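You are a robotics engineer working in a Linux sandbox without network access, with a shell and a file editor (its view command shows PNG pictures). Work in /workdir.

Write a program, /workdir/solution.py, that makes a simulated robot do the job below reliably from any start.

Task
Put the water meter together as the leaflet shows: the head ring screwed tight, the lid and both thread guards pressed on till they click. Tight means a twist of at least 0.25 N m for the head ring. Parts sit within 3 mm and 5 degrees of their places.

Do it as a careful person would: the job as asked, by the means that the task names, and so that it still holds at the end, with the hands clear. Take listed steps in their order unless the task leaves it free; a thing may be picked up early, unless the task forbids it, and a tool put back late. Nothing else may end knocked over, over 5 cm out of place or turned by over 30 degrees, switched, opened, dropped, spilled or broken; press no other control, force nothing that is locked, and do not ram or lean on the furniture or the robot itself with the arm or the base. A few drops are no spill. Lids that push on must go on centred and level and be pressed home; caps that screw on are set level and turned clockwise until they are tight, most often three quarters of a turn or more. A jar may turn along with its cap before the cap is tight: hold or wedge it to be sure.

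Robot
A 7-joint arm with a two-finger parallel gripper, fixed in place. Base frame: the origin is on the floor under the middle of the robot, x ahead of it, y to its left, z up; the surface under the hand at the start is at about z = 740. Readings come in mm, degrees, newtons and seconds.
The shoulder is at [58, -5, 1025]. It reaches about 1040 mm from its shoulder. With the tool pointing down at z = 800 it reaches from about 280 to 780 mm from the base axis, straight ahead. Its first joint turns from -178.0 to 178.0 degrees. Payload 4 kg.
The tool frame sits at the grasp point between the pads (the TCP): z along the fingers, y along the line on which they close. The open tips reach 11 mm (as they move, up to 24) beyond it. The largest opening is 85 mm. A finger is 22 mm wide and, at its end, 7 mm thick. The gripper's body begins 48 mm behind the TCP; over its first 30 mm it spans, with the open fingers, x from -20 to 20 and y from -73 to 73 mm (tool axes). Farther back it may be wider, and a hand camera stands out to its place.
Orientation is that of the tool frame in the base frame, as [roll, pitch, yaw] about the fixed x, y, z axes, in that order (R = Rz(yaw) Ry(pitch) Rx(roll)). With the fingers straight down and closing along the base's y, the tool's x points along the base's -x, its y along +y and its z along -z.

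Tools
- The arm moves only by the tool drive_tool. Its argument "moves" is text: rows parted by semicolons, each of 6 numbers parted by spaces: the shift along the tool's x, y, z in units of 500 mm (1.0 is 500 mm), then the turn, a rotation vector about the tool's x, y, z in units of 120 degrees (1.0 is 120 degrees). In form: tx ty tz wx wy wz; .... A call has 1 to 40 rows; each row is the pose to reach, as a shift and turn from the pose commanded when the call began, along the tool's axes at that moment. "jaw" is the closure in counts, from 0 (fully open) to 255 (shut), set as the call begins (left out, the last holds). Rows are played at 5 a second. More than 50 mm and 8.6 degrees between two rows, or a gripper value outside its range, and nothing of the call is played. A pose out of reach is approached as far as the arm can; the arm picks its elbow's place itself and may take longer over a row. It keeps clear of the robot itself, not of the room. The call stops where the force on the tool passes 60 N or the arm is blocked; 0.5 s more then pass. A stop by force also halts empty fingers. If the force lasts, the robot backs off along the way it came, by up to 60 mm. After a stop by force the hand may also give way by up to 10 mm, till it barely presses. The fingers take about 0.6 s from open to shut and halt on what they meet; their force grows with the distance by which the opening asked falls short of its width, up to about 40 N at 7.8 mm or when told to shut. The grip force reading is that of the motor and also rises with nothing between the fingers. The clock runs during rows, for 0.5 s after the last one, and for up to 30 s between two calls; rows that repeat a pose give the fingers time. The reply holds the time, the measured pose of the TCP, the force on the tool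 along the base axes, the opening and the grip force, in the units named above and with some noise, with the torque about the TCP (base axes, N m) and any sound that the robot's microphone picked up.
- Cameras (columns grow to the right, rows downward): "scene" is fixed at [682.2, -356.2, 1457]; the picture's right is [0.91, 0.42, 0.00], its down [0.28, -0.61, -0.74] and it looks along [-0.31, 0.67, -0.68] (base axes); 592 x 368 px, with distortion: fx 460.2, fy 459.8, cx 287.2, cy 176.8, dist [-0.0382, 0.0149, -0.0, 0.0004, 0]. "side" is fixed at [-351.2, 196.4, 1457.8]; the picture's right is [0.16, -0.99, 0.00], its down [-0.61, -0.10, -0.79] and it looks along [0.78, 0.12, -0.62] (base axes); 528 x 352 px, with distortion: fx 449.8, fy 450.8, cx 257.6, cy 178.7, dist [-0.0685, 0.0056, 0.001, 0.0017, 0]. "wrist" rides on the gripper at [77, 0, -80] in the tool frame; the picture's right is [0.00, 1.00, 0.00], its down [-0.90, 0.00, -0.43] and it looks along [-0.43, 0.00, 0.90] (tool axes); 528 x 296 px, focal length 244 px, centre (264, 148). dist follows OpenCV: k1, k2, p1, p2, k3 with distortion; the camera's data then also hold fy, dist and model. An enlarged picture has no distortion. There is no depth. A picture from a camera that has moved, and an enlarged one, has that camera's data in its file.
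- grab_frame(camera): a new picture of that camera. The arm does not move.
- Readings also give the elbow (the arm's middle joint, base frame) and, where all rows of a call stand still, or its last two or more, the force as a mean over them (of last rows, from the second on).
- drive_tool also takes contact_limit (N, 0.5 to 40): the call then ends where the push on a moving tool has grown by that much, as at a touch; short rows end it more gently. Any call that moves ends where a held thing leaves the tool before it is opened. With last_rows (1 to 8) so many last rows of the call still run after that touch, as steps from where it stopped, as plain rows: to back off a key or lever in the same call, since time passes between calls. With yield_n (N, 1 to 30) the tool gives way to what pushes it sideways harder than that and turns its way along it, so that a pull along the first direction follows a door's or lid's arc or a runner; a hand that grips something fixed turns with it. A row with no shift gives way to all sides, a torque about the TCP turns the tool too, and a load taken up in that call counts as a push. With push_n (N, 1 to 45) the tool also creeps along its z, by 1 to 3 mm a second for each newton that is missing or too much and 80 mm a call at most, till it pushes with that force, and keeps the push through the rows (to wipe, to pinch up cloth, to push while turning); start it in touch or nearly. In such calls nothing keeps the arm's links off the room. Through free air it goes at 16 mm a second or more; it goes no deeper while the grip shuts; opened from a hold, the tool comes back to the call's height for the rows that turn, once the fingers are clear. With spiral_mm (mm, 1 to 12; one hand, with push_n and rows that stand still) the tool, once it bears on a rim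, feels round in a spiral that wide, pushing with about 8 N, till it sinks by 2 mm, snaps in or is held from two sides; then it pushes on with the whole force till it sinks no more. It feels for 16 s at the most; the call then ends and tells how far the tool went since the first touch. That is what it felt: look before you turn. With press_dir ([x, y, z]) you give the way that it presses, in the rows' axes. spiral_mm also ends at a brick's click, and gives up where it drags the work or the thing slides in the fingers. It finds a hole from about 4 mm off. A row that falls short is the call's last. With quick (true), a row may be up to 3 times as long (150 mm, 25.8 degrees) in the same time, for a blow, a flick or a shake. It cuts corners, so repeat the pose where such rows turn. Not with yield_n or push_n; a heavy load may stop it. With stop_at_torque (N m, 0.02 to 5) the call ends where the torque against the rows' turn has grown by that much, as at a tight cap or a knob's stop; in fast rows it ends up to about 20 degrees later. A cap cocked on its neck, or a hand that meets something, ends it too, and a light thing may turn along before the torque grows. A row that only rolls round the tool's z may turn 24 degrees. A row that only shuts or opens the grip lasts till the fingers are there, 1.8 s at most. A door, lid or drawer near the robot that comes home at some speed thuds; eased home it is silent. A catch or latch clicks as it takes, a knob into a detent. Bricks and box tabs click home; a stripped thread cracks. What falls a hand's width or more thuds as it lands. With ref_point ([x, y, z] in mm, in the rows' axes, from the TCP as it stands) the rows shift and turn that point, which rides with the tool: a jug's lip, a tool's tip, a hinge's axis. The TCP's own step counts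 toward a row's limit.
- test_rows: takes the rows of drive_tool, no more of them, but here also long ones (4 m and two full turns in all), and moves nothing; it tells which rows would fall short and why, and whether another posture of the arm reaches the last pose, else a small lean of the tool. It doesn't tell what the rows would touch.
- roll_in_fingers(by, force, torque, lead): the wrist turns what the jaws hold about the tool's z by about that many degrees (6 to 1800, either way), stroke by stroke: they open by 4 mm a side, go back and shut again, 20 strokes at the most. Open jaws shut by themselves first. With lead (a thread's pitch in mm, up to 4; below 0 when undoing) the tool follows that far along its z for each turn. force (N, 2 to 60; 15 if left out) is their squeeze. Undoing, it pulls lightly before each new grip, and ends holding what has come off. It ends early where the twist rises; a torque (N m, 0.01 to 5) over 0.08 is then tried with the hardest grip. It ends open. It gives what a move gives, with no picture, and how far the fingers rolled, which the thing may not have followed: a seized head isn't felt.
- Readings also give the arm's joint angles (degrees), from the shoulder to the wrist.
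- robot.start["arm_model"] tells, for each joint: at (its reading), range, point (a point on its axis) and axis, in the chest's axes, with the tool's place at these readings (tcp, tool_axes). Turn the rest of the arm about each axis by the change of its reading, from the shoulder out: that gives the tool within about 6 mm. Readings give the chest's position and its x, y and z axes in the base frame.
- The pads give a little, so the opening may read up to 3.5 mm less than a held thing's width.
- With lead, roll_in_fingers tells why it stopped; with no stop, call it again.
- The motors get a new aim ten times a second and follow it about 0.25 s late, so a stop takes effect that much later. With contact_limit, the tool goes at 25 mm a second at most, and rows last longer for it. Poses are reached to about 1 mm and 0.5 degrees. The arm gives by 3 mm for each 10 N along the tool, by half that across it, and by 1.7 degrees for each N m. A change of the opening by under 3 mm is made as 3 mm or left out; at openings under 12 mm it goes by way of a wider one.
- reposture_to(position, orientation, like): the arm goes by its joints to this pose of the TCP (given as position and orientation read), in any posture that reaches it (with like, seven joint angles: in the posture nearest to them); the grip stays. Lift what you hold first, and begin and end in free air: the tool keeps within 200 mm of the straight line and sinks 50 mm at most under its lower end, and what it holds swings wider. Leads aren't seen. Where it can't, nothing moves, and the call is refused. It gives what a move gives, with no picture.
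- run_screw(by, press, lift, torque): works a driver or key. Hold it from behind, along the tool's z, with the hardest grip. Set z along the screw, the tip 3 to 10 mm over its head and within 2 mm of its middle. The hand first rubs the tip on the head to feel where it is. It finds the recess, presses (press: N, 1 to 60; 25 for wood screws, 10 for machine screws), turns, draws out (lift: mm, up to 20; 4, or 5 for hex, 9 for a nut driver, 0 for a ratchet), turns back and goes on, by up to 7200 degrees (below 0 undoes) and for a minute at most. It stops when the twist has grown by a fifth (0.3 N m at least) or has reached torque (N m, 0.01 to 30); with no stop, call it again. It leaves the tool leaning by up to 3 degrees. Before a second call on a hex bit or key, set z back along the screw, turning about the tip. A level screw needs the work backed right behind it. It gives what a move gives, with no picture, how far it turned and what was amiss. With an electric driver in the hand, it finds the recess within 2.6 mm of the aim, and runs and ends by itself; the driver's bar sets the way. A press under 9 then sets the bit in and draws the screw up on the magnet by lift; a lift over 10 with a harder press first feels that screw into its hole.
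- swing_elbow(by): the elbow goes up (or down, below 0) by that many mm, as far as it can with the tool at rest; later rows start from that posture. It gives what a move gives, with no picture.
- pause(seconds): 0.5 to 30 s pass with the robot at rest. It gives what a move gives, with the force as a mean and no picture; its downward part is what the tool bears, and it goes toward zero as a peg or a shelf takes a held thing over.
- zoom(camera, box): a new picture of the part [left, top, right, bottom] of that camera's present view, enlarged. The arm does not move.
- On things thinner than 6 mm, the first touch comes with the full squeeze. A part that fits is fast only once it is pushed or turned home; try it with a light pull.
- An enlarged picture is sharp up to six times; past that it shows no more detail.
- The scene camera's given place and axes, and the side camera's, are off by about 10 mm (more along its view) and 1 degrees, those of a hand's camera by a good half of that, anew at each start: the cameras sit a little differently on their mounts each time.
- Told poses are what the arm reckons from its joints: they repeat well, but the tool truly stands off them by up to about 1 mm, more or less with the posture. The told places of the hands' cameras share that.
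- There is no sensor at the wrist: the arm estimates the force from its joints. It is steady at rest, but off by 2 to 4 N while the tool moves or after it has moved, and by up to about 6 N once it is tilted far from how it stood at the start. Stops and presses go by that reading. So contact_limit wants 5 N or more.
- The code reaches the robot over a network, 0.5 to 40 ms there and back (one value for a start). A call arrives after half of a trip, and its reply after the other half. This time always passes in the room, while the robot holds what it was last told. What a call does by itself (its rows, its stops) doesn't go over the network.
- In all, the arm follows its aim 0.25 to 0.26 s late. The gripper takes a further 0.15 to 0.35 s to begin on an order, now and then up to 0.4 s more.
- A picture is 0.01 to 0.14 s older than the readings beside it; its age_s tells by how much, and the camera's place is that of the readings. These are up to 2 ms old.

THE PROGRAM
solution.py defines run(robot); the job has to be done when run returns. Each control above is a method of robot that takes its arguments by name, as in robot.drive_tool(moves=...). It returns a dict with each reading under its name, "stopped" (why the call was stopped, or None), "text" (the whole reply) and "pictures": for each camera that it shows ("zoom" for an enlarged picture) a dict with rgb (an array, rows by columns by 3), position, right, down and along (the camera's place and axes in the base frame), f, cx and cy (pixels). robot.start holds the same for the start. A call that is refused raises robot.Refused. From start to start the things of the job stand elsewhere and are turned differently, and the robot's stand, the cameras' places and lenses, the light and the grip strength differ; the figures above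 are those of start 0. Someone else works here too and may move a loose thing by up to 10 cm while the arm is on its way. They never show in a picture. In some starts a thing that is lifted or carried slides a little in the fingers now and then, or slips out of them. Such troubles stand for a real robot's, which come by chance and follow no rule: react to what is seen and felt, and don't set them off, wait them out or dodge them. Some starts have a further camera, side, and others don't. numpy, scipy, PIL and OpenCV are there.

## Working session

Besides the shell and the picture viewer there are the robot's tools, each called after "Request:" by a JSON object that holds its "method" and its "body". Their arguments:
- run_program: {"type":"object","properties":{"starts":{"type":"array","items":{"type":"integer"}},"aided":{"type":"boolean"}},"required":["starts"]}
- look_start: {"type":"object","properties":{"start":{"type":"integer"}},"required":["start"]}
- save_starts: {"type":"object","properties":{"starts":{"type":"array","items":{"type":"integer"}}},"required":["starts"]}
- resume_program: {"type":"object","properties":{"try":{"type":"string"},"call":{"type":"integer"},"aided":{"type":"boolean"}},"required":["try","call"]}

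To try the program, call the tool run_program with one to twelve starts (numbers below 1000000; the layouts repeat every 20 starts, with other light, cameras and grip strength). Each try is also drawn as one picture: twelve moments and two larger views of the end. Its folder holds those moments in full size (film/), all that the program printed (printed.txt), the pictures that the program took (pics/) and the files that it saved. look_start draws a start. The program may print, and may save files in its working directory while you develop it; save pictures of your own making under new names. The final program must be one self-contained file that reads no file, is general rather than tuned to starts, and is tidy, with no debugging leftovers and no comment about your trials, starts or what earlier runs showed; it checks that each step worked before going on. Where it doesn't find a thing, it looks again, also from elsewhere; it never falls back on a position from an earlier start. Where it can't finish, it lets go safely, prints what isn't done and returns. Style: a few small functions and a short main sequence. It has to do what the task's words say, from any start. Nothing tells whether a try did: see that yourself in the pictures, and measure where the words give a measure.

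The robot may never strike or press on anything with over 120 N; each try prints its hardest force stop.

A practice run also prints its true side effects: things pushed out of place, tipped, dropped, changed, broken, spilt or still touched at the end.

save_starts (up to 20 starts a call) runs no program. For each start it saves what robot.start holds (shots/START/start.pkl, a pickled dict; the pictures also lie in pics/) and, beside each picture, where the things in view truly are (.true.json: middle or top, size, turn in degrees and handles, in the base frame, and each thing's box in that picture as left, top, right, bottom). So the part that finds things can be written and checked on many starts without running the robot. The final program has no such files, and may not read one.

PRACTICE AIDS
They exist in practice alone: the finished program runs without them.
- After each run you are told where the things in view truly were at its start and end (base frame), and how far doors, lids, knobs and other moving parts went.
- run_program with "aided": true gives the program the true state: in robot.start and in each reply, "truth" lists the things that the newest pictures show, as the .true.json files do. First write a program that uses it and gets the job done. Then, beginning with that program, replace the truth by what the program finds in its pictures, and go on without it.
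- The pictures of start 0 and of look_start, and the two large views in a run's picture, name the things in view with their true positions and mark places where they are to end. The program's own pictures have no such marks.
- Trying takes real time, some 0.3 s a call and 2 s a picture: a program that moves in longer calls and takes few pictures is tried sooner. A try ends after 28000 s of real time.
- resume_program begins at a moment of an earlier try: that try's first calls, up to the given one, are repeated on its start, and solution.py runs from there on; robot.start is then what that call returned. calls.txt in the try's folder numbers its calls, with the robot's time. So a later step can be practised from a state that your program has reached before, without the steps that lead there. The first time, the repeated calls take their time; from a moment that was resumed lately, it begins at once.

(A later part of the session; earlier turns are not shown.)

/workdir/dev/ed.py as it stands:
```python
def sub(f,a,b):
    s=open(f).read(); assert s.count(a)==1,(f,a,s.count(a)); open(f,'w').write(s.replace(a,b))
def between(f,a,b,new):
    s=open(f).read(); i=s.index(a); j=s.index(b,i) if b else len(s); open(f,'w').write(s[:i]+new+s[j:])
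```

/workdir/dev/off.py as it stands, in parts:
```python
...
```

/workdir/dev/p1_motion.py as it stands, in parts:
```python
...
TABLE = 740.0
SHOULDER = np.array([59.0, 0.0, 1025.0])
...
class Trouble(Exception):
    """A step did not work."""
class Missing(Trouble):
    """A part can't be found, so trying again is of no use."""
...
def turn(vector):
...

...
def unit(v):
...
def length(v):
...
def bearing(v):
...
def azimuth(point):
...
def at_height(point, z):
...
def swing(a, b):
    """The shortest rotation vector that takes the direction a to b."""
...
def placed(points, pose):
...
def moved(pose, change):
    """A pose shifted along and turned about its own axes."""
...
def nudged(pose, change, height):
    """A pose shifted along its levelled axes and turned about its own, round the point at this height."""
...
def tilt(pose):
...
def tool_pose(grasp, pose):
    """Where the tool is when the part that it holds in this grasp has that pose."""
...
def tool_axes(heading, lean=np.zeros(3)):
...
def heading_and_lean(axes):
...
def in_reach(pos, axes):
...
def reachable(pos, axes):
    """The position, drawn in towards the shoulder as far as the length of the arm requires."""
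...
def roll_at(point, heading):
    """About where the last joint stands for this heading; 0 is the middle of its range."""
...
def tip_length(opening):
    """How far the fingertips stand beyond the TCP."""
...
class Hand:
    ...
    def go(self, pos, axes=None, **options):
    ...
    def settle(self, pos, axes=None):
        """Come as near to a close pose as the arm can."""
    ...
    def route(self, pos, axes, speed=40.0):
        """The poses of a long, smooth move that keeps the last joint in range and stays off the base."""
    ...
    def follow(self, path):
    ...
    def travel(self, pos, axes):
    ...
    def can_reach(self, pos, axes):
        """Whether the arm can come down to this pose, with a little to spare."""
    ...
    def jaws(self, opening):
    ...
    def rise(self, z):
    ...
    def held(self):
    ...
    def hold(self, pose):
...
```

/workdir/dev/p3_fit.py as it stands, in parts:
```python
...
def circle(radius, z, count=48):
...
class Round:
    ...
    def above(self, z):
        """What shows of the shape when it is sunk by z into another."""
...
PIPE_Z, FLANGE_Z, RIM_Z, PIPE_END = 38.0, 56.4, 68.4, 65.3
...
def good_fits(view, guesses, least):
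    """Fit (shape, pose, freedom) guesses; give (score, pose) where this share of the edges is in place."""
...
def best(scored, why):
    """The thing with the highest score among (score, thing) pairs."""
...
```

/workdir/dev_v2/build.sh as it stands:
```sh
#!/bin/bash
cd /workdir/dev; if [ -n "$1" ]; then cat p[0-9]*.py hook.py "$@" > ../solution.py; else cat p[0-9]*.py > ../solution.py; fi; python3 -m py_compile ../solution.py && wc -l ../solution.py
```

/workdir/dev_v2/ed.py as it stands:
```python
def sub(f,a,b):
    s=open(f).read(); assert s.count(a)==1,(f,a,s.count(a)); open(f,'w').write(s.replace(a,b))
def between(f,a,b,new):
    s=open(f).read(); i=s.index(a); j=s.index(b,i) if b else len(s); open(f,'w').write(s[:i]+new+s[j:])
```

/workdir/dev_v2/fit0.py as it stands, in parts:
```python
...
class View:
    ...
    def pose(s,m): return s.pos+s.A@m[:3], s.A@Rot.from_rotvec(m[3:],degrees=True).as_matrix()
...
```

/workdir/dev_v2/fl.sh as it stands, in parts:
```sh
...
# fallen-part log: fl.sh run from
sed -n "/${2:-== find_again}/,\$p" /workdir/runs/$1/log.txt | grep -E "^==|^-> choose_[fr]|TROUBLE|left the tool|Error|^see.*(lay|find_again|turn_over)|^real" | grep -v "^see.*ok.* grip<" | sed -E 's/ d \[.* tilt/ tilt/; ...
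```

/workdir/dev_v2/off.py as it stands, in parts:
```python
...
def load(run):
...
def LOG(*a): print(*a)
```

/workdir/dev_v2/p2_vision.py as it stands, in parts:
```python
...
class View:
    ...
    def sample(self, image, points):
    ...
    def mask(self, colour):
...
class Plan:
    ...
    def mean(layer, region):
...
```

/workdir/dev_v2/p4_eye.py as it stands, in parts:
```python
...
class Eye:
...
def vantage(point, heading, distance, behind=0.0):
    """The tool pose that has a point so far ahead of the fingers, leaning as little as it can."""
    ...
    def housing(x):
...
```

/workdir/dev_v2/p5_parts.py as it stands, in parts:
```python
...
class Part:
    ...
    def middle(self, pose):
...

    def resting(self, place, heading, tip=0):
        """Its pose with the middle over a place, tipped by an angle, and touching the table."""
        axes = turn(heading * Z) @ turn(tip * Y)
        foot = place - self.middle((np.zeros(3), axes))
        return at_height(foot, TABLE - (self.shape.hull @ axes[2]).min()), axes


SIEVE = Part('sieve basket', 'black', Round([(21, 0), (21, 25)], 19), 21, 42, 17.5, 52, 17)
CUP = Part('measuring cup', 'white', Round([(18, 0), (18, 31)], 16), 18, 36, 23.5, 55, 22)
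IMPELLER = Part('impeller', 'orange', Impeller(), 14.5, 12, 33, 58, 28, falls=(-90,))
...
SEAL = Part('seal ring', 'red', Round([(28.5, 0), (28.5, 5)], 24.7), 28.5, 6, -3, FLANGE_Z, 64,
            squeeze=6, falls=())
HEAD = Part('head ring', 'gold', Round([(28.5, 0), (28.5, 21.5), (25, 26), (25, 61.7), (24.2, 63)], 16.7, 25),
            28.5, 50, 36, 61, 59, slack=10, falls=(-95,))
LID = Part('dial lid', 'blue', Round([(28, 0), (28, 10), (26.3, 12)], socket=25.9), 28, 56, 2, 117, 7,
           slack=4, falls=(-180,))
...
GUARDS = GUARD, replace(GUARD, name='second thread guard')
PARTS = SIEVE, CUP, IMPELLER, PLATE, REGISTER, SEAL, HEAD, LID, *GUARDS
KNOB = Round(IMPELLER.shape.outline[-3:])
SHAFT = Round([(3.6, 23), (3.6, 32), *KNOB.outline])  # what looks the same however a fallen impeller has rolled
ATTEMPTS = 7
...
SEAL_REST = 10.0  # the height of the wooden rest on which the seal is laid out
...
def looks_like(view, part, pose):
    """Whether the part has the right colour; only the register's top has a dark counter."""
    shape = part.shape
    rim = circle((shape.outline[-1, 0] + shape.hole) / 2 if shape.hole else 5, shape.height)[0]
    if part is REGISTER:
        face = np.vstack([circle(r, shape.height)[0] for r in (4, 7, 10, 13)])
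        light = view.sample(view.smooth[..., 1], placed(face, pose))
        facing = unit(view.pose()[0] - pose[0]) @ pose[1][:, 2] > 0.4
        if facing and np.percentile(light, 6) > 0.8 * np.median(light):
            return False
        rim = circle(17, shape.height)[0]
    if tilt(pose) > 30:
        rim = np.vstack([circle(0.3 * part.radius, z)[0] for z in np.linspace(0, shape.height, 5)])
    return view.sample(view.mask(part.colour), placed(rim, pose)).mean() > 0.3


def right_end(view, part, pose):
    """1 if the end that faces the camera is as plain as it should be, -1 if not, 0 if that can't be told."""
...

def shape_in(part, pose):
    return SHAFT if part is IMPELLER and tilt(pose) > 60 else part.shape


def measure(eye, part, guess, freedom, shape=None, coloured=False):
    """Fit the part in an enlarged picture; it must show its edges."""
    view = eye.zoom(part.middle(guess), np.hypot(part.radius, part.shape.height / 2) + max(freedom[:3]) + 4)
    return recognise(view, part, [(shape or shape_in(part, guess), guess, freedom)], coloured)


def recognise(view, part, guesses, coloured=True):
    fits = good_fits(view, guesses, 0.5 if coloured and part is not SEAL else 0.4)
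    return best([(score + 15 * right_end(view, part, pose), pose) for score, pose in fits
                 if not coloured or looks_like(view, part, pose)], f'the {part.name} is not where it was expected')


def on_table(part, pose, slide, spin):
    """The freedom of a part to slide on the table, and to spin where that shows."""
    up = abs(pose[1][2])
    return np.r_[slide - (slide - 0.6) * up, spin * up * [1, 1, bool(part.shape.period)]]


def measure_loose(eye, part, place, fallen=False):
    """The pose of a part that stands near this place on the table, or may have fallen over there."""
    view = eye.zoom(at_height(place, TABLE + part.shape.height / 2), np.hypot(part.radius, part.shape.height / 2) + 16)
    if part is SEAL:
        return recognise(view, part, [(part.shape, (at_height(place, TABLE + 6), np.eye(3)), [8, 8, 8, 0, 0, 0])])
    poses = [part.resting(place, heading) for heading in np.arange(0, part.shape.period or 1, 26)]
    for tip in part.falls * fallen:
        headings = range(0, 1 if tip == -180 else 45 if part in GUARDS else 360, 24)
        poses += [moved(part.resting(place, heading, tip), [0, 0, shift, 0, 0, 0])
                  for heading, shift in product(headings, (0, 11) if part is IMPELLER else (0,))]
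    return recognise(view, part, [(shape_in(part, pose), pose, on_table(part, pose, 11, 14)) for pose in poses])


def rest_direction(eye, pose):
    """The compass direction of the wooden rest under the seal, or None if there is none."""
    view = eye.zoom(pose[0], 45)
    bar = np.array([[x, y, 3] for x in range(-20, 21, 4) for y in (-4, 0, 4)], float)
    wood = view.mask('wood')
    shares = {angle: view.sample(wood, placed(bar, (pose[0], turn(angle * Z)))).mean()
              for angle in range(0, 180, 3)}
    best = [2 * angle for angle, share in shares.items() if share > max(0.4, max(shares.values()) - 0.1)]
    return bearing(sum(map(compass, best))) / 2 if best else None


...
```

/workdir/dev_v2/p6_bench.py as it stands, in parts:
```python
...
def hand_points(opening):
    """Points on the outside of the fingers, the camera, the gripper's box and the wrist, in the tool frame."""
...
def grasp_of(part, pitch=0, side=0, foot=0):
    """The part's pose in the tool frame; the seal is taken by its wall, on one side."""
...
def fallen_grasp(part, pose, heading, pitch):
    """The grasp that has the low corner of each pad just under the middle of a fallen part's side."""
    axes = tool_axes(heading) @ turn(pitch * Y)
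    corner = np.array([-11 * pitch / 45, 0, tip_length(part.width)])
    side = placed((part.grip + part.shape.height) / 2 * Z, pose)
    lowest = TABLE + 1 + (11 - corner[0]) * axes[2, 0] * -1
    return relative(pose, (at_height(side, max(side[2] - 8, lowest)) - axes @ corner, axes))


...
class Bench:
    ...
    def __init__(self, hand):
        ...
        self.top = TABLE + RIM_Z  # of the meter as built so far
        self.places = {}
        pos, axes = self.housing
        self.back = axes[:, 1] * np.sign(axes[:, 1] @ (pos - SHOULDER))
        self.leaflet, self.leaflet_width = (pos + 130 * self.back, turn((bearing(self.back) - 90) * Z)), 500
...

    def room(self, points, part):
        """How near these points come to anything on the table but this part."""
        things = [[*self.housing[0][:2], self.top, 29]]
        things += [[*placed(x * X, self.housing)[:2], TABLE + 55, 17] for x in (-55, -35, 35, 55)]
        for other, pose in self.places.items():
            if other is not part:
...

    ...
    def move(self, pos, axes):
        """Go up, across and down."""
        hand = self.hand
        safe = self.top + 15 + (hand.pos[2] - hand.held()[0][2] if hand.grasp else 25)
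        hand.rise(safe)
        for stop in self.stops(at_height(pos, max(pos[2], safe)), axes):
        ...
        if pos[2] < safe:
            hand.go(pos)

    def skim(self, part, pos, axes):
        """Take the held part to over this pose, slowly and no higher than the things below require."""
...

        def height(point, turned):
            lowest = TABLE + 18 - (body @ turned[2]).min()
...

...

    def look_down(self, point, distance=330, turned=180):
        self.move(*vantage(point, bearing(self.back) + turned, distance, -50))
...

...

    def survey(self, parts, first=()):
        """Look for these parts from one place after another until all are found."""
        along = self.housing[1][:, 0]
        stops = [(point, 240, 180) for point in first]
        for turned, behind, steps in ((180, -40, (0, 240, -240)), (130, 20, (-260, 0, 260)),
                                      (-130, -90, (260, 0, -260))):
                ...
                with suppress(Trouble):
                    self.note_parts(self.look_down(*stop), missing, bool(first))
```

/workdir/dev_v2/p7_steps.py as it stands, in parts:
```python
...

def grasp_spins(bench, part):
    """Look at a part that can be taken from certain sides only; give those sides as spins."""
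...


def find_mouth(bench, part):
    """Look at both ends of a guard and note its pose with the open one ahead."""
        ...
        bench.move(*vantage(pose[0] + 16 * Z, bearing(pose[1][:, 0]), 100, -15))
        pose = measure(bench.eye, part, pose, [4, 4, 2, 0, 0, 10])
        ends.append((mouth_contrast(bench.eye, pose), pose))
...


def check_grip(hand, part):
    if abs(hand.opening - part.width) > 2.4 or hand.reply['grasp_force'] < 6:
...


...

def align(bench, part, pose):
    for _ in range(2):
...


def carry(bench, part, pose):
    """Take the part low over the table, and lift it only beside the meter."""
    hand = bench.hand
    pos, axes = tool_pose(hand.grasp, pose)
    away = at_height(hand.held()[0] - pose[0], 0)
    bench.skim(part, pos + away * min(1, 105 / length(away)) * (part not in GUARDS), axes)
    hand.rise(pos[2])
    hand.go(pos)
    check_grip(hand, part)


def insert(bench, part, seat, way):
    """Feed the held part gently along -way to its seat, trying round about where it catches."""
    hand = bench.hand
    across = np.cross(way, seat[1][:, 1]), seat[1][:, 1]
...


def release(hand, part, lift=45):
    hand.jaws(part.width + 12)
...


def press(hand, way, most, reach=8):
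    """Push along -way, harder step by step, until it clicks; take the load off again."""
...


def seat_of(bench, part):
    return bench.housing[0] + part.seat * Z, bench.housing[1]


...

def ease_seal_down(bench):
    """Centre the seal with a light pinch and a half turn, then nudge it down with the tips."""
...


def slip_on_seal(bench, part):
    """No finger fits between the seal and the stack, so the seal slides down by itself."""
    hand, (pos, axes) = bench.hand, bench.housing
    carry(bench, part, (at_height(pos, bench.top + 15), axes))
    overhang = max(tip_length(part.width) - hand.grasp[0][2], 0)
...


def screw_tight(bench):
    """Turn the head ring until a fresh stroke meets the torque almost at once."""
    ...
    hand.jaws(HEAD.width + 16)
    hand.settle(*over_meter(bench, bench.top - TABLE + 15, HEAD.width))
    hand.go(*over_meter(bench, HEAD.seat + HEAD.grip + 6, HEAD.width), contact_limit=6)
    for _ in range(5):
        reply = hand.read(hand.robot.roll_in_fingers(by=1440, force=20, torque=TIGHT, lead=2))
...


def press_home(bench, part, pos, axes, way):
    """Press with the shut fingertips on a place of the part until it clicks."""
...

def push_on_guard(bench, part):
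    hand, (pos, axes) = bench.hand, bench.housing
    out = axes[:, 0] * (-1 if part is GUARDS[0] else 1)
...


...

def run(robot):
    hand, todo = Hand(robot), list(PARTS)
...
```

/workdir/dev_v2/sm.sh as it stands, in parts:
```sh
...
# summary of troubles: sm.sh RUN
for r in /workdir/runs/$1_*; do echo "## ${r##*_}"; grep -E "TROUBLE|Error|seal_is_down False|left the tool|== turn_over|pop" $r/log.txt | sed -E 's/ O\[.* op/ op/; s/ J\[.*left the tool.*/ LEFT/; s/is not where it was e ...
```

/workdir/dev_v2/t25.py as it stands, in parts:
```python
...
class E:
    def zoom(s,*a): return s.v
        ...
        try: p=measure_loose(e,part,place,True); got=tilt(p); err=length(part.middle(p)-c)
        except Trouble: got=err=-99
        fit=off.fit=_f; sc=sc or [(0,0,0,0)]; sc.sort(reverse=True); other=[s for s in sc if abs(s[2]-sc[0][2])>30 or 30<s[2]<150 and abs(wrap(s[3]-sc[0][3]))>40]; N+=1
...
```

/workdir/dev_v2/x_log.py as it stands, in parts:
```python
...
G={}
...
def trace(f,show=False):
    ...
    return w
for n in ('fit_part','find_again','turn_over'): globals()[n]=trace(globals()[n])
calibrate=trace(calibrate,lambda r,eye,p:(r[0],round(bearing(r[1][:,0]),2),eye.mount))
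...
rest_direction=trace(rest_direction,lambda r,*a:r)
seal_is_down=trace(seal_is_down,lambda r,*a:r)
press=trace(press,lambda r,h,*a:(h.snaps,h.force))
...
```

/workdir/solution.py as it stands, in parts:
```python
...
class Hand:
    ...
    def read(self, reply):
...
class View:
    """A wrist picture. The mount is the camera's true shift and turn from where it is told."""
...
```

```bash
cd /workdir/dev; cat > e2.py <<'E'
from ed import *
f='p5_parts.py'
between(f,'    def resting(self','SIEVE = ','''    def resting(self, place, heading, tip=0):
        """Its pose, tipped by an angle, with the middle over a place and the lowest point level with it."""
        axes = turn(heading * Z) @ turn(tip * Y)
        foot = place - self.middle((np.zeros(3), axes))
        return at_height(foot, place[2] - (self.shape.hull @ axes[2]).min()), axes


''')
sub(f,'28.5, 50, 36, 61, 59, slack=10, falls=(-95,))','28.5, 50, 30, 61, 59, slack=10, squeeze=9, falls=(-95,))')
between(f,'def shape_in(','def rest_direction','''def shape_in(part, pose):
    return SHAFT if part is IMPELLER and tilt(pose) > 15 else part.shape


def zoom_on(eye, part, middle, margin):
    return eye.zoom(middle, np.hypot(part.radius, part.shape.height / 2) + margin)


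def recognise(view, part, guesses, coloured=True):
    """The best fit among (shape, pose, freedom) guesses; it must show its edges, and its colour if asked."""
    fits = good_fits(view, guesses, 0.5 if coloured and part is not SEAL else 0.4)
    return best([(score + 15 * right_end(view, part, pose), pose) for score, pose in fits
                 if not coloured or looks_like(view, part, pose)], f'the {part.name} is not where it was expected')


def measure(eye, part, guess, freedom):
    """Fit the part in an enlarged picture."""
    view = zoom_on(eye, part, part.middle(guess), max(freedom[:3]) + 4)
    return recognise(view, part, [(shape_in(part, guess), guess, freedom)], coloured=False)


def freedom_of(part, pose, slide, spin, leaning):
    """How a part can slide on the table, and spin where that shows; a leaning one can also rise and tilt."""
    turns = np.maximum(abs(pose[1][2]), leaning) * [1, 1, bool(shape_in(part, pose).period)]
    return np.r_[slide, slide, slide / 2 if leaning else 0.6, spin * turns]


def stable_guesses(part, place, fallen):
    """The ways a part can stand on the table, and the ways it can lie there if it may have fallen."""
    if part is SEAL:
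        return [(part.shape, (place + 6 * Z, np.eye(3)), [8, 8, 8, 0, 0, 0])]
    poses = [part.resting(place, heading) for heading in np.arange(0, part.shape.period or 1, 26)]
    for tip in part.falls * fallen:
        headings = range(0, 1 if tip == -180 else 45 if part in GUARDS else 360, 24)
        poses += [moved(part.resting(place, heading, tip), [0, 0, shift, 0, 0, 0])
                  for heading, shift in product(headings, (0, 11) if part is IMPELLER else (0,))]
    return [(shape_in(part, pose), pose, freedom_of(part, pose, 11, 14, False)) for pose in poses]


def leaning_guesses(part, place, farthest):
    """The ways a part can lean on something, tipped by up to this angle."""
    poses = []
    for tip in np.arange(0, min(farthest, 90 if part in (SEAL, *GUARDS) else 180) + 1, 22.5):
        count = 15 if part in GUARDS else 1 + int(14 * np.sin(np.radians(tip)))
        poses += [part.resting(place, heading, -tip) for heading in np.arange(count) * 360 / count]
    return [(shape_in(part, pose), pose, freedom_of(part, pose, 11, 12, True)) for pose in poses]


def measure_loose(eye, part, place, fallen=False):
    """The pose of a part that stands near this place on the table, or may have fallen there."""
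    place = at_height(place, TABLE)
    view = zoom_on(eye, part, place + part.shape.height / 2 * Z, 16)
    guesses = stable_guesses(part, place, fallen)
    return recognise(view, part, guesses + (leaning_guesses(part, place + 2 * Z, 180) if fallen else []))


''')
E
python3 e2.py; python3 t25.py '031_start17' 'head ring measure_loose' v 2>&1 | tail -20
```

```text
Traceback (most recent call last):
  File "/workdir/dev/t25.py", line 24, in <module>
    if abs(got-want)>10 or want==90 and got>0 and 'sieve' in tag or err>4 or len(sys.argv)>3: print(run[-11:],pic['n'],part.name,'want',want,'got',round(got),round(bearing(p[1][:,2])),'err',round(err,1),'spot',round(length((place-c)[:2])),sc[0],other[:1],round(time.time()-t0,1),flush=True)
                                                                                                                                                                            ^
NameError: name 'p' is not defined. Did you mean: 'np'?
```

```bash
cd /workdir/dev; sed -i 's/except Trouble: got=err=-99/except Trouble: got=err=-99; p=pose/' t25.py; python3 t25.py '031_start17' 'head ring measure_loose' v 2>&1 | tail -20; nproc
```

```text
031_start17 29 head ring want 0 got -99 153 err -99 spot 2 (96, 0.88, 0, 92) [(-15, 0.44, 63, -46)] 9.3
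031_start17 40 head ring want 0 got 0 97 err 2.5 spot 0 (104, 0.91, 0, 97) [(-29, 0.29, 140, -142)] 9.7
031_start17 259 head ring want 0 got 0 98 err 1.7 spot 0 (107, 0.92, 0, 98) [(-19, 0.38, 179, 16)] 9.7
031_start17 261 head ring want 0 got 0 83 err 1.4 spot 0 (112, 0.94, 0, 83) [(-2, 0.49, 57, -136)] 9.4
031_start17 277 head ring want 0 got 0 98 err 1.4 spot 0 (102, 0.89, 0, 98) [(-20, 0.31, 157, -131)] 10.3
031_start17 279 head ring want 0 got 0 94 err 1.5 spot 0 (104, 0.91, 0, 94) [(-19, 0.37, 179, 129)] 9.3
031_start17 295 head ring want 16 got 16 140 err 1.9 spot 2 (105, 0.9, 16, 140) [(-18, 0.33, 158, -105)] 9.0
031_start17 298 head ring want 16 got 16 140 err 2.1 spot 0 (105, 0.9, 16, 140) [(-27, 0.34, 135, 180)] 8.8
031_start17 301 head ring want 16 got 16 140 err 2.0 spot 0 (85, 0.82, 16, 140) [(-34, 0.3, 161, -29)] 8.9
031_start17 305 head ring want 16 got 16 140 err 1.1 spot 0 (86, 0.84, 16, 140) [(-13, 0.45, 104, -44)] 9.4
031_start17 308 head ring want 16 got 16 141 err 3.6 spot 3 (69, 0.79, 16, 141) [(-31, 0.21, 133, -74)] 8.0
031_start17 315 head ring want 16 got 16 140 err 1.6 spot 2 (106, 0.91, 16, 140) [(-27, 0.25, 155, -117)] 8.8
031_start17 318 head ring want 16 got 16 141 err 1.7 spot 0 (94, 0.87, 16, 141) [(-22, 0.33, 145, 171)] 10.2
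031_start17 321 head ring want 16 got 16 140 err 1.7 spot 0 (88, 0.84, 16, 140) [(-14, 0.39, 171, -139)] 9.0
031_start17 325 head ring want 16 got 16 140 err 2.4 spot 0 (90, 0.84, 16, 140) [(-27, 0.31, 135, -73)] 9.0
15
2
```

```bash
cd /workdir/dev; cat > e3.py <<'E'
from ed import *
f='p6_bench.py'
sub(f,'''    lowest = TABLE + 1 + (11 - corner[0]) * axes[2, 0] * -1
''','''    lowest = TABLE + 1 + 11 * abs(axes[2, 0]) + corner[0] * axes[2, 0]
''')
sub(f,'''        self.places = {}
        pos, axes = self.housing
''','''        self.places = {}  # the pose of each loose part
        self.fixtures = []  # upright cylinders to keep clear of, as x, y, top and radius
        for steps, height, radius in (((35, 55), 55, 17), ((20,), 8, 47)):
            self.note_fixture(self.housing, steps, height, radius)
        pos, axes = self.housing
''')
sub(f,'''    def room(self, points, part):''','''    def note_fixture(self, pose, steps, height, radius):
        for step, side in product(steps, (X, -X)):
            self.fixtures.append([*placed(step * side, pose)[:2], TABLE + height, radius])

    def room(self, points, part):''')
sub(f,'''        things = [[*self.housing[0][:2], self.top, 29]]
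        things += [[*placed(x * X, self.housing)[:2], TABLE + 55, 17] for x in (-55, -35, 35, 55)]
''','''        things = [[*self.housing[0][:2], self.top, 29]] + self.fixtures
''')
sub(f,'''        safe = self.top + 15 + (hand.pos[2] - hand.held()[0][2] if hand.grasp else 25)
''','''        safe = max([self.top] + [pose[0][2] + part.shape.height for part, pose in self.places.items()]) + 40
''')
between(f,'        def height(point, turned):','    def look_down','''        def over(point, turned, z):
            return reachable(at_height(point, z), turned), turned

        def height(point, turned):
            lowest = TABLE + 18 - (body @ turned[2]).min()
            free = (z for z in lowest + np.arange(0, 150, 10)
                    if self.room(placed(body, over(point, turned, z)), part) > 9)
            return next(free, lowest + 150)

        for stop in self.stops(pos, axes):
            path = [(hand.pos, hand.aim)] + hand.route(*stop, speed=16)
            heights, rows = np.array([height(*pose) for pose in path]), np.arange(len(path))
            heights = (heights - 12 * np.maximum(abs(rows - rows[:, None]) - 1, 0)).max(axis=1)
            path = [over(*pose, z) for pose, z in zip(path, heights)]
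            hand.go(path[0][0], step=10)
            hand.follow(path[1:])

    def roomiest(self, part, options):
        """Sort (pose, grasp, effort) options by the room for the hand, less the effort."""
        body, rated = hand_points(part.width + 14), []
        for pose, grasp, effort in options:
            pos, axes = tool_pose(grasp, pose)
            points, high = placed(body, (pos, axes)), pos + 110 * Z
            if points[:, 2].min() > TABLE and in_reach(pos, axes) and in_reach(pos + 25 * Z, axes):
                room = min(self.room(points, part), 15)
                effort += 0.01 * abs(roll_at(pos, heading_and_lean(axes)[0]) - 45)
                effort += 0.3 * length(high - reachable(high, axes))
                rated.append((room + 2 * min(room - 4, 0) - effort, pose, grasp))
        if not rated:
            raise Trouble(f'the {part.name} is out of reach')
        return [option[1:] for option in sorted(rated, key=lambda option: -option[0])]

    def choose_grasp(self, part, spins):
        """The part's pose, spun about its axis, and the grasp for it."""
        pose, options = self.places[part], []
        pitches, sides = range(-30, -4 if part.pitch else 31, 5), (1, -1) if part is SEAL else (0,)
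        for spin, pitch, side in product(spins, pitches, sides):
            grasp = grasp_of(part, pitch, side, pose[0][2] - TABLE)
            options.append((moved(pose, [0, 0, 0, 0, 0, spin]), grasp, 0.4 * abs(pitch - part.pitch)))
        return self.roomiest(part, options)[0]

    def choose_fallen_grasp(self, part):
        """A grasp from which the hand can pitch far forward, with the pose of the part to go with it."""
        options = []
        for roll in range(0, 360, 45 if part in GUARDS else 360):
            pose = nudged(self.places[part], [0, 0, 0, roll, 0, 0], part.shape.height / 2)
            headings = range(0, 360, 15) if tilt(pose) > 150 else [bearing(-pose[1][:, 2])]
            askew = 60 * abs(pose[1][2, 1]) * (part in GUARDS)
            for heading, pitch in product(headings, range(-30 if -90 in part.falls else -45, 31, 5)):
                options.append((pose, fallen_grasp(part, pose, heading, pitch), 0.3 * pitch + askew))
        return self.roomiest(part, options)[0]

    def open_places(self, part, here):
        """Places near here, the handiest first, where the part can stand clear of everything."""
        places = [at_height(here, TABLE) + x * X + y * Y for x, y in product(range(-120, 121, 60), repeat=2)]
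        places = [place for place in places if self.room(place + circle(part.radius + 12, 0, 12)[0], part) > 0
                  and ((place - self.housing[0]) @ self.back > -130 or length((place - here)[:2]) < 1)]
        return sorted(places, key=lambda place: length(place - here) + max(length(place - SHOULDER), 650))

    def choose_rest(self, part):
        """The tool pose that sets the held part down in the open: upright if that can be, else on its side."""
        hand, options = self.hand, []
        up = unit(hand.grasp[1][:, 2] * [1, 0, 1])
        grasp = hand.grasp[0], np.column_stack([np.cross(Y, up), Y, up])
        tips = [*range(0, -46 if -90 in part.falls else -71, -5), -90]
        for rank, place in enumerate(self.open_places(part, part.middle(hand.held()))[:6]):
            for tip, heading, drop in product(tips, range(0, 360, 20), (0, 6, 12)):
                effort = -0.4 * tip + 0.5 * drop + 0.5 * rank
                options.append((part.resting(place + drop * Z, heading, tip), grasp, effort))
        for pose, _ in self.roomiest(part, options)[:150:3]:
            if hand.can_reach(*tool_pose(grasp, pose)):
                return tool_pose(grasp, pose)
        raise Trouble(f'there is no room to set the {part.name} down')

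''')
sub(f,'''    def survey(self, parts, first=()):
        """Look for these parts from one place after another until all are found."""
        along = self.housing[1][:, 0]
        stops = [(point, 240, 180) for point in first]
''','''    def survey(self, parts, lost_at=None):
        """Look for these parts from one place after another until all are found."""
        along, fallen = self.housing[1][:, 0], lost_at is not None
        stops = [(at_height(lost_at, TABLE), 240, turned) for turned in (180, 100)] if fallen else []
''')
sub(f,'missing, bool(first))','missing, fallen)')

f='p7_steps.py'
between(f,'def grasp_spins','def find_mouth','')
between(f,'def check_grip','def align','''def grips(hand, part):
    return -3.8 < hand.opening - part.width < 2.4 and hand.reply['grasp_force'] > 6


def check_grip(hand, part):
    if not grips(hand, part):
        raise Trouble(f'the {part.name} is not in the fingers')


def grip(bench, part, pose, grasp):
    """Come down on the part, checking all the way that it is still there, and grip it."""
    hand = bench.hand
    hand.jaws(part.width + (10 if part is SEAL else 14))
    pos, axes = tool_pose(grasp, pose)
    bench.move(pos + 70 * Z, axes)
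    for height in (max(part.shape.height - part.grip + 12, 25), 0, None):
        pose = measure(bench.eye, part, pose, freedom_of(part, pose, 4, 6, leaning=tilt(pose) > 0.5))
        if height is not None:
            pos, axes = tool_pose(grasp, pose)
            if hand.go(reachable(pos + height * Z, axes), axes, contact_limit=6):
                raise Trouble(f'the fingers met something at the {part.name}')
    hand.hold(pose)
    hand.grasp[0][1] = grasp[0][1]
    hand.jaws(part.width - part.squeeze)
    check_grip(hand, part)


def pick(bench, part):
    spins = np.arange(0, 360, part.shape.period or 10)
    if part in GUARDS:
        find_mouth(bench, part)
        spins = [0]
    if part is SEAL:
        pos, axes = bench.places[part]
        bench.move(*vantage(pos, azimuth(pos) - 90, 150, 30))
        direction = rest_direction(bench.eye, pos)
        if direction is not None and tilt((pos, axes)) < 5:
            bench.note_fixture((pos, turn(direction * Z)), (8, 27), SEAL_REST, 11)
            spins = direction - bearing(axes[:, 0]) + np.array([0, 180])
    grip(bench, part, *bench.choose_grasp(part, spins))


def release(bench, part, lift=45):
    hand = bench.hand
    bench.places[part], hand.grasp = hand.held(), None
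    hand.jaws(part.width + 12)
    hand.shift(lift * Z, step=10)


def set_down(bench, part):
    hand = bench.hand
    pos, axes = bench.choose_rest(part)
    bench.skim(part, pos + 20 * Z, axes)
    if not hand.go(pos + 4 * Z, step=10, contact_limit=6):
        hand.go(pos, step=2, contact_limit=6)
    release(bench, part)


def let_go(bench, part):
    """Empty the hand; a part that is still held is set down first."""
    hand = bench.hand
    with suppress(Trouble):
        if hand.grasp and grips(hand, part):
            set_down(bench, part)
    with suppress(Trouble):
        if hand.grasp and grips(hand, part):
            hand.go(at_height(hand.pos, TABLE + 25), step=5, contact_limit=6)
    if hand.grasp:
        bench.places[part], hand.grasp = hand.held(), None
    hand.jaws(min(hand.opening + 12, 85))


def see_held(bench, part):
    """Measure how the part sits in the fingers; it may have slid down in them."""
    check_grip(bench.hand, part)
    pose = bench.hand.held()
    freedom = [4, 2, 4, 8, 8, 0] if part is SEAL else [4, 1, 5, 2, 8, 4 * bool(part.shape.period)]
    slides = np.arange(0, part.shape.height - part.grip - 3, 9)
    guesses = [(part.shape, (pose[0] - slide * Z, pose[1]), freedom) for slide in slides]
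    view = zoom_on(bench.eye, part, part.middle(pose), 9)
    bench.hand.hold(recognise(view, part, guesses, coloured=False))


''')
between(f,'def carry','def insert','''def carry(bench, part, pose):
    """Take the part low over the table, lift it only beside the meter, and look at it before going on."""
    hand = bench.hand
    pos, axes = tool_pose(hand.grasp, pose)
    away = at_height(hand.held()[0] - pose[0], 0)
    bench.skim(part, reachable(pos + away * min(1, 105 / length(away)) * (part not in GUARDS), axes), axes)
    hand.rise(pos[2])
    see_held(bench, part)
    pos, axes = tool_pose(hand.grasp, pose)
    hand.rise(pos[2])
    hand.go(pos, axes)


''')
between(f,'def release(hand','def press(','')
between(f,'def seat_of','def ease_seal_down','''# ---------------------------------------------------------------- checking and finding again

def seat_of(bench, part):
    """The pose of the fitted part, and the direction in which it would come off."""
    pos, axes = bench.housing
    if part not in GUARDS:
        return (pos + part.seat * Z, axes), Z
    out = axes[:, 0] * (-1 if part is GUARDS[0] else 1)
    return (pos + part.seat * Z + (PIPE_END - part.entry + 9.5) * out, turn(bearing(-out) * Z)), out


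def over_meter(bench, tips, opening, turned=0):
    """The tool pose on the meter's axis with the fingertips at this height over the table."""
    pos, axes = bench.housing
    return pos + (tips + tip_length(opening)) * Z, tool_axes(bearing(axes[:, 0]) + turned)


def look_at_seat(bench, part, turned, margin):
    seat = seat_of(bench, part)[0]
    point = seat[0] + part.shape.height * Z
    distance = max(bench.top + part.shape.height + 30 - point[2], 75)
    bench.move(*vantage(point, bearing(seat[1][:, 0]) + turned, distance))
    bench.hand.jaws(85)
    return zoom_on(bench.eye, part, part.middle(seat) + margin / 2 * Z, margin / 2 + 8)


def is_seated(bench, part, short, turned):
    """Whether a picture shows the part straight in its place, or up to so far short of it."""
    (pos, axes), way = seat_of(bench, part)
    along = abs(way @ axes)
    freedom = np.r_[2 + along * (short + 1) / 2, np.where(along > 0.5, 20 * (part in GUARDS), 4)]
    shape = part.shape.above(part.entry) if part in (SIEVE, CUP) else KNOB if part is IMPELLER else part.shape
    view = look_at_seat(bench, part, turned, short)
    with suppress(Trouble):
        pose = recognise(view, part, [(shape, (pos + (short - 3) / 2 * way, axes), freedom)])
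        return (pose[0] - pos) @ way < short and length(swing(pose[1] @ along, axes @ along)) < 5
    return False


def seal_shows(bench, heights, turned):
    """The largest share of the meter's near side that is red at one of these heights."""
    hand, pos = bench.hand, bench.housing[0]
    bench.move(*over_meter(bench, bench.top - TABLE + 30, 74, turned))
    view = bench.eye.zoom(pos + np.mean(heights) * Z, 40 + np.ptp(heights) / 2)
    ring = np.vstack([circle(r, 0)[0] for r in (26, 28)])
    near = pos + ring[ring @ hand.axes[:, 0] > 14]
    return max(view.sample(view.mask('red'), near + z * Z).mean() for z in heights)


def is_on(bench, part):
    """Whether the part is on the meter, so that it only remains to make it fast."""
    if part is SEAL:
        return seal_shows(bench, np.arange(FLANGE_Z + 5, 126, 3), 0) > 0.5
    return is_seated(bench, part, max(part.slack, 3), -90 * (part not in GUARDS))


def find_caught(bench, part):
    """Look whether the part is caught on top of the meter."""
    view = look_at_seat(bench, part, 0, part.entry)
    guesses = [guess for height in np.arange(part.seat, part.seat + part.entry + 6, 10)
               for guess in leaning_guesses(part, bench.housing[0] + height * Z, 45)]
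    with suppress(Trouble):
        bench.places[part] = recognise(view, part, guesses)


def find_again(bench, part):
    """Find a part that has gone astray and stand it up; a long one gets there by way of its side."""
    for _ in range(4):
        last = bench.places.get(part, bench.housing)[0]
        bench.hand.rise(last[2] + part.shape.height + 40)
        bench.places.pop(part, None)
        if part not in (SEAL, *GUARDS) and length((last - bench.housing[0])[:2]) < 60:
            find_caught(bench, part)
        if part not in bench.places:
            bench.survey([part], lost_at=last)
            if part not in bench.places:
                raise Missing(f'the {part.name} is nowhere to be seen')
            pose = bench.places[part]
            heading = bearing(-pose[1][:, 2]) if 30 < tilt(pose) < 150 else azimuth(pose[0]) - 120
            bench.move(*vantage(part.middle(pose), heading, 130, -20))
            bench.places[part] = measure_loose(bench.eye, part, part.middle(pose), fallen=True)
        if tilt(bench.places[part]) < 30 or part is SEAL:
            return
        grip(bench, part, *bench.choose_fallen_grasp(part))
        set_down(bench, part)
    raise Trouble(f'the {part.name} does not stand up')


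# ---------------------------------------------------------------- the steps

def stack(bench, part):
    """Lower a part on to the meter and let it go."""
    seat, way = seat_of(bench, part)
    carry(bench, part, (at_height(seat[0], bench.top + 20), seat[1]))
    insert(bench, part, seat, way)
    release(bench, part)


def slip_on_seal(bench, part):
    """No finger fits between the seal and the stack, so the seal slides down by itself."""
    hand, (pos, axes) = bench.hand, bench.housing
    carry(bench, part, (at_height(pos, bench.top + 20), axes))
    overhang = max(tip_length(part.width) - hand.grasp[0][2], 0)
    align(bench, part, (at_height(pos, bench.top + overhang + 1.5), axes))
    release(bench, part, 20)


def push_on_guard(bench, part):
    hand, (seat, out) = bench.hand, seat_of(bench, part)
    carry(bench, part, (seat[0] + (part.entry + 8) * out + 10 * Z, seat[1]))
    insert(bench, part, seat, out)
    press(hand, out, 18, reach=(hand.held()[0] - seat[0]) @ out - 1.5)
    if (hand.held()[0] - seat[0]) @ out > 4:
        hand.shift(20 * out, step=3)
        raise Trouble(f'the {part.name} does not go on')
    release(bench, part)


''')
between(f,'def slip_on_seal(bench, part):\n    """No finger fits between the seal and the stack, so the seal slides down by itself."""\n    hand, (pos, axes) = bench.hand, bench.housing\n    carry(bench, part, (at_height(pos, bench.top + 15)','def screw_tight','''def seat_seal(bench):
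    bench.hand.jaws(74)
    for tries_left in range(3, -1, -1):
        if all(seal_shows(bench, [FLANGE_Z + 5], turned) > 0.85 for turned in (-180, 0)):
            return
        if tries_left:
            ease_seal_down(bench)
    raise Trouble('the seal ring is not down on the flange')


''')
sub(f,'''    hand.settle(*over_meter(bench, bench.top - TABLE + 15, HEAD.width))
    hand.go(*over_meter(bench, HEAD.seat + HEAD.grip + 6, HEAD.width), contact_limit=6)
''','''    hand.travel(*over_meter(bench, bench.top - TABLE + 15, HEAD.width))
    hand.settle(*over_meter(bench, bench.top - TABLE + 15, HEAD.width))
    hand.go(*over_meter(bench, HEAD.seat + 42, HEAD.width), contact_limit=6)
''')
between(f,'def push_on_guard(bench, part):\n    hand, (pos, axes)','def run(robot)','''def make_fast(bench, part):
    """Ease, screw or press a part home as it needs, and check the result."""
    seat, way = seat_of(bench, part)
    bench.top = max(bench.top, seat[0][2] + part.shape.height)
    if part is SEAL:
        return seat_seal(bench)
    if part is HEAD:
        screw_tight(bench)
    if part is LID:
        press_home(bench, part, *over_meter(bench, bench.top - TABLE + 2, 0), way)
    if part in GUARDS:
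        end = seat[0] + (9.5 + 2 + 11) * way + (16.5 - 6 + tip_length(0)) * Z
        press_home(bench, part, end, tool_axes(bearing(-way)), way)
    if not is_seated(bench, part, 3, 0):
        raise Trouble(f'the {part.name} is not home in its place')


def check_beneath(bench, part):
    """A falling part can knock the one before it off the meter; that one is then fitted again."""
    stacked = [other for other in PARTS[:PARTS.index(part)] if other is not SEAL]
    on_table = length((bench.places[part][0] - bench.housing[0])[:2]) > 35
    if stacked and HEAD not in stacked and on_table and not is_on(bench, stacked[-1]):
        with suppress(Missing):
            persist(bench, stacked[-1])


def fit_part(bench, part, again):
    lost = again or part not in bench.places
    if not (lost and is_on(bench, part)):
        if lost:
            find_again(bench, part)
            check_beneath(bench, part)
        pick(bench, part)
        bench.hand.snaps = 0
        (push_on_guard if part in GUARDS else slip_on_seal if part is SEAL else stack)(bench, part)
    make_fast(bench, part)
    bench.places.pop(part, None)


def persist(bench, part):
    """Fit a part, starting over where something goes wrong."""
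    for attempt in range(ATTEMPTS):
        try:
            return fit_part(bench, part, again=attempt > 0)
        except Trouble as trouble:
            let_go(bench, part)
            if isinstance(trouble, Missing) or attempt == ATTEMPTS - 1:
                raise


''')
f='p5_parts.py'
between(f,'def rest_direction','    bar = ','''def rest_direction(eye, pos):
    """The compass direction of the wooden rest under the seal, or None if there is none."""
    view = eye.zoom(pos, 45)
''')
sub(f,"placed(bar, (pose[0], turn(angle * Z)))","placed(bar, (pos, turn(angle * Z)))")
sub(f,'''    best = [2 * angle for angle, share in shares.items() if share > max(0.4, max(shares.values()) - 0.1)]
    return bearing(sum(map(compass, best))) / 2 if best else None''','''    doubled = [2 * angle for angle, share in shares.items() if share > max(0.4, max(shares.values()) - 0.1)]
    return bearing(sum(map(compass, doubled))) / 2 if doubled else None''')
E
python3 e3.py; sed -n '/^def ease_seal_down/,/^def make_fast/p' p7_steps.py
```

```text
def ease_seal_down(bench):
    """Centre the seal with a light pinch and a half turn, then nudge it down with the tips."""
    hand = bench.hand
    hand.travel(*over_meter(bench, bench.top - TABLE + 15, 74))
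    hand.go(*over_meter(bench, FLANGE_Z + 2, 54), contact_limit=6)
    hand.jaws(54)
    hand.go(*over_meter(bench, FLANGE_Z + 2, 54, -170))
    hand.jaws(70)
    hand.go(*over_meter(bench, 90, 50, -170))
    hand.jaws(50)
    hand.go(*over_meter(bench, FLANGE_Z + 5, 50, -170), step=3, contact_limit=6)
    hand.jaws(74)
    hand.rise(bench.top + 25)


def seat_seal(bench):
    bench.hand.jaws(74)
    for tries_left in range(3, -1, -1):
        if all(seal_shows(bench, [FLANGE_Z + 5], turned) > 0.85 for turned in (-180, 0)):
            return
        if tries_left:
            ease_seal_down(bench)
    raise Trouble('the seal ring is not down on the flange')


def screw_tight(bench):
    """Turn the head ring until a fresh stroke meets the torque almost at once."""
    hand = bench.hand
    hand.jaws(HEAD.width + 16)
    hand.travel(*over_meter(bench, bench.top - TABLE + 15, HEAD.width))
    hand.settle(*over_meter(bench, bench.top - TABLE + 15, HEAD.width))
    hand.go(*over_meter(bench, HEAD.seat + 42, HEAD.width), contact_limit=6)
    for _ in range(5):
        reply = hand.read(hand.robot.roll_in_fingers(by=1440, force=20, torque=TIGHT, lead=2))
        tight = 'torque' in (reply['stopped'] or '') and reply['fingers rolled'] < 200
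        if tight:
            break
    hand.jaws(75)
    hand.shift(45 * Z)
    if not tight:
        raise Trouble('the head ring does not come tight')


def press_home(bench, part, pos, axes, way):
    """Press with the shut fingertips on a place of the part until it clicks."""
    hand = bench.hand
    hand.jaws(0)
    for _ in range(2):
        if not hand.snaps:
            hand.travel(at_height(pos + 8 * way, hand.pos[2]), axes)
            hand.go(pos + 8 * way, contact_limit=6)
            hand.go(pos - 2 * way, step=3, contact_limit=6)
            press(hand, way, 50)
            hand.shift(8 * way)
            hand.shift(35 * Z)
    if not hand.snaps:
        raise Trouble(f'the {part.name} does not click')


def make_fast(bench, part):
```

```bash
cd /workdir/dev; cat > e4.py <<'E'
from ed import *
f='p7_steps.py'
between(f,'def pick(bench','def release(','''def pick_seal(bench):
    """Take the seal by its wall, where that hangs free of the wooden rest."""
    pos, axes = bench.places[SEAL]
    bench.move(*vantage(pos, azimuth(pos) - 90, 150, 30))
    rest = rest_direction(bench.eye, pos) if tilt((pos, axes)) < 5 else None
    spins = range(0, 360, 10) if rest is None else rest - bearing(axes[:, 0]) + np.array([0, 180])
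    grip(bench, SEAL, *bench.choose_grasp(SEAL, spins))
    if rest is not None:
        bench.note_fixture((pos, turn(rest * Z)), (8, 27), SEAL_REST, 11)


def pick(bench, part):
    if part is SEAL:
        return pick_seal(bench)
    if part in GUARDS:
        find_mouth(bench, part)
    spins = [0] if part in GUARDS else np.arange(0, 360, part.shape.period or 10)
    grip(bench, part, *bench.choose_grasp(part, spins))


''')
sub(f,'over_meter(bench, bench.top - TABLE + 30, 74, turned)','over_meter(bench, bench.top - TABLE + 40, 74, turned)')
sub(f,'pose = measure(bench.eye, part, pose, [4, 4, 2, 0, 0, 10])','pose = measure(bench.eye, part, pose, freedom_of(part, pose, 4, 10, leaning=tilt(pose) > 0.5))')
f='p6_bench.py'
sub(f,'((35, 55), 55, 17)','((35, 60), 55, 18)')
sub(f,'''            hand.go(pos)

    def skim''','''            hand.go(reachable(pos, axes))

    def skim''')
f='x_log.py'
sub(f,"('fit_part','find_again','turn_over')","('fit_part','find_again','set_down','find_caught')")
sub(f,"seal_is_down=trace(seal_is_down,lambda r,*a:r)","seal_shows=trace(seal_shows,lambda r,*a:round(r,2))\nis_on=trace(is_on,lambda r,b,p:(p.name,bool(r)))")
sub('sm.sh','seal_is_down False|left the tool|== turn_over|pop','== DROP|== ease|left the tool|== set_down|is_on.*True|pop')
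sub('fl.sh','lay|find_again|turn_over','find_caught|find_again|is_on')
sub(f,"'find_caught')","'find_caught','ease_seal_down')")
E
python3 e4.py; cat > x_5.py <<'E'
# stress test: open the fingers somewhere on the last stretch of a carry
_carry=carry; DONE=set(); RNG=[]
def carry(bench,part,pose):
    hand=bench.hand
    if not RNG: RNG.append(np.random.default_rng(int(bench.eye.lens['rgb'].sum())%100000))
    rng=RNG[0]
    if part in DONE or rng.random()>P_DROP: DONE.add(part); return _carry(bench,part,pose)
    DONE.add(part)
    pos, axes = tool_pose(hand.grasp, pose)
    away = at_height(hand.held()[0] - pose[0], 0)
    bench.skim(part, reachable(pos + away * min(1, 105 / length(away)) * (part not in GUARDS), axes), axes)
    s=rng.uniform(-0.3,1)
    if s<0: hand.rise(pos[2]+s/0.3*(pos[2]-hand.pos[2]))
    else: hand.rise(pos[2]); hand.go(hand.pos+(pos-hand.pos)*s)
    LOG('== DROP',part.name,'off',round(length((hand.held()[0]-pose[0])[:2])),'z',round(hand.held()[0][2]-TABLE),'#',G['robot'].n)
    hand.jaws(part.width+12); hand.robot.pause(seconds=1)
    raise Trouble('a part slipped out of the fingers')
P_DROP=0.45
E
./build.sh x_log.py x_5.py; python3 -m pyflakes ../solution.py 2>/dev/null | head; python3 -c "import ast;ast.parse(open('/workdir/solution.py').read())"; cat > t28.py <<'E'
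from off import *
# colour share of the head ring for several masks
import re
rows=[]
for run in sorted(glob.glob('/workdir/runs/0[23][178]_*')):
    try: d=load(run)
    except Exception: continue
    for i,tag,pose in d['fits']:
        if not tag.startswith('head ring'): continue
        pic=d['pics'][i]
        T=[t for t in pic.get('truth',[]) if t['name']=='head ring' and length(np.array(t['centre'])-HEAD.middle(pose))<5]
        if not T or tilt(pose)>3 or 'measure_loose' not in tag and 'seated' not in tag: continue
        v=View(pic,d['mount']); rim=circle(20.5,63)[0]; eye=(v.pose()[0]-pose[0])@pose[1]
        side=np.vstack([circle(r,z)[0] for r,z in((25,50),(25,35),(26.5,24),(28.5,10))]); side=side[side[:,:2]@unit(eye[:2])>8]
        rows.append((run[-11:],pic['n'],tag[10:],*[round(float(v.sample(v.mask(c),placed(p,pose)).mean()),2) for c in('gold','brass') for p in(rim,side)]))
a=np.array([r[3:] for r in rows]); print(len(a),a.min(0),np.percentile(a,10,axis=0))
for r in sorted(rows,key=lambda r:r[3])[:8]: print(r)
E
python3 t28.py
```

```text
1524 ../solution.py
46 [0.   0.62 0.06 0.64] [0.46 0.86 0.55 0.96]
('028_start11', 27, 'measure_loose NO', 0.0, 0.99, 0.06, 1.0)
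('031_start11', 27, 'measure_loose NO', 0.0, 1.0, 0.08, 1.0)
('031_start17', 29, 'measure_loose NO', 0.0, 0.99, 0.32, 1.0)
('031_start19', 27, 'measure_loose NO', 0.0, 0.94, 0.06, 0.94)
('028_start10', 38, 'measure_loose', 0.42, 0.62, 0.42, 0.64)
('031_start17', 277, 'measure_loose', 0.5, 0.95, 1.0, 0.96)
('/027_start4', 25, 'measure_loose', 0.55, 0.96, 1.0, 1.0)
('028_start12', 27, 'measure_loose', 0.67, 0.84, 0.67, 0.91)
```

```bash
cd /workdir/dev; cat > e5.py <<'E'
from ed import *
f='p5_parts.py'
sub(f,'''    if tilt(pose) > 30:
        rim =''','''    if part is HEAD:
        rim = np.vstack([circle(23, z)[0] for z in (10, 30, 50)])
    if tilt(pose) > 30:
        rim =''')
sub('t28.py',"rim=circle(20.5,63)[0]","rim=np.vstack([circle(23, z)[0] for z in (10, 30, 50)])")
E
python3 e5.py; python3 t28.py; ./build.sh x_log.py x_5.py
```

```text
46 [0.45 0.62 0.46 0.64] [0.77 0.86 0.78 0.96]
('028_start10', 38, 'measure_loose', 0.45, 0.62, 0.46, 0.64)
('028_start12', 27, 'measure_loose', 0.65, 0.84, 0.65, 0.91)
('031_start16', 212, 'see_seated', 0.75, 0.86, 0.79, 0.99)
('031_start13', 209, 'see_seated', 0.76, 0.86, 0.79, 0.99)
('/027_start3', 212, 'see_seated', 0.77, 0.85, 0.79, 0.99)
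('/027_start5', 206, 'see_seated', 0.77, 0.87, 0.78, 0.99)
('/028_start7', 226, 'see_seated', 0.77, 0.89, 0.79, 0.99)
('/028_start9', 198, 'see_seated', 0.77, 0.93, 0.78, 0.99)
1526 ../solution.py
```

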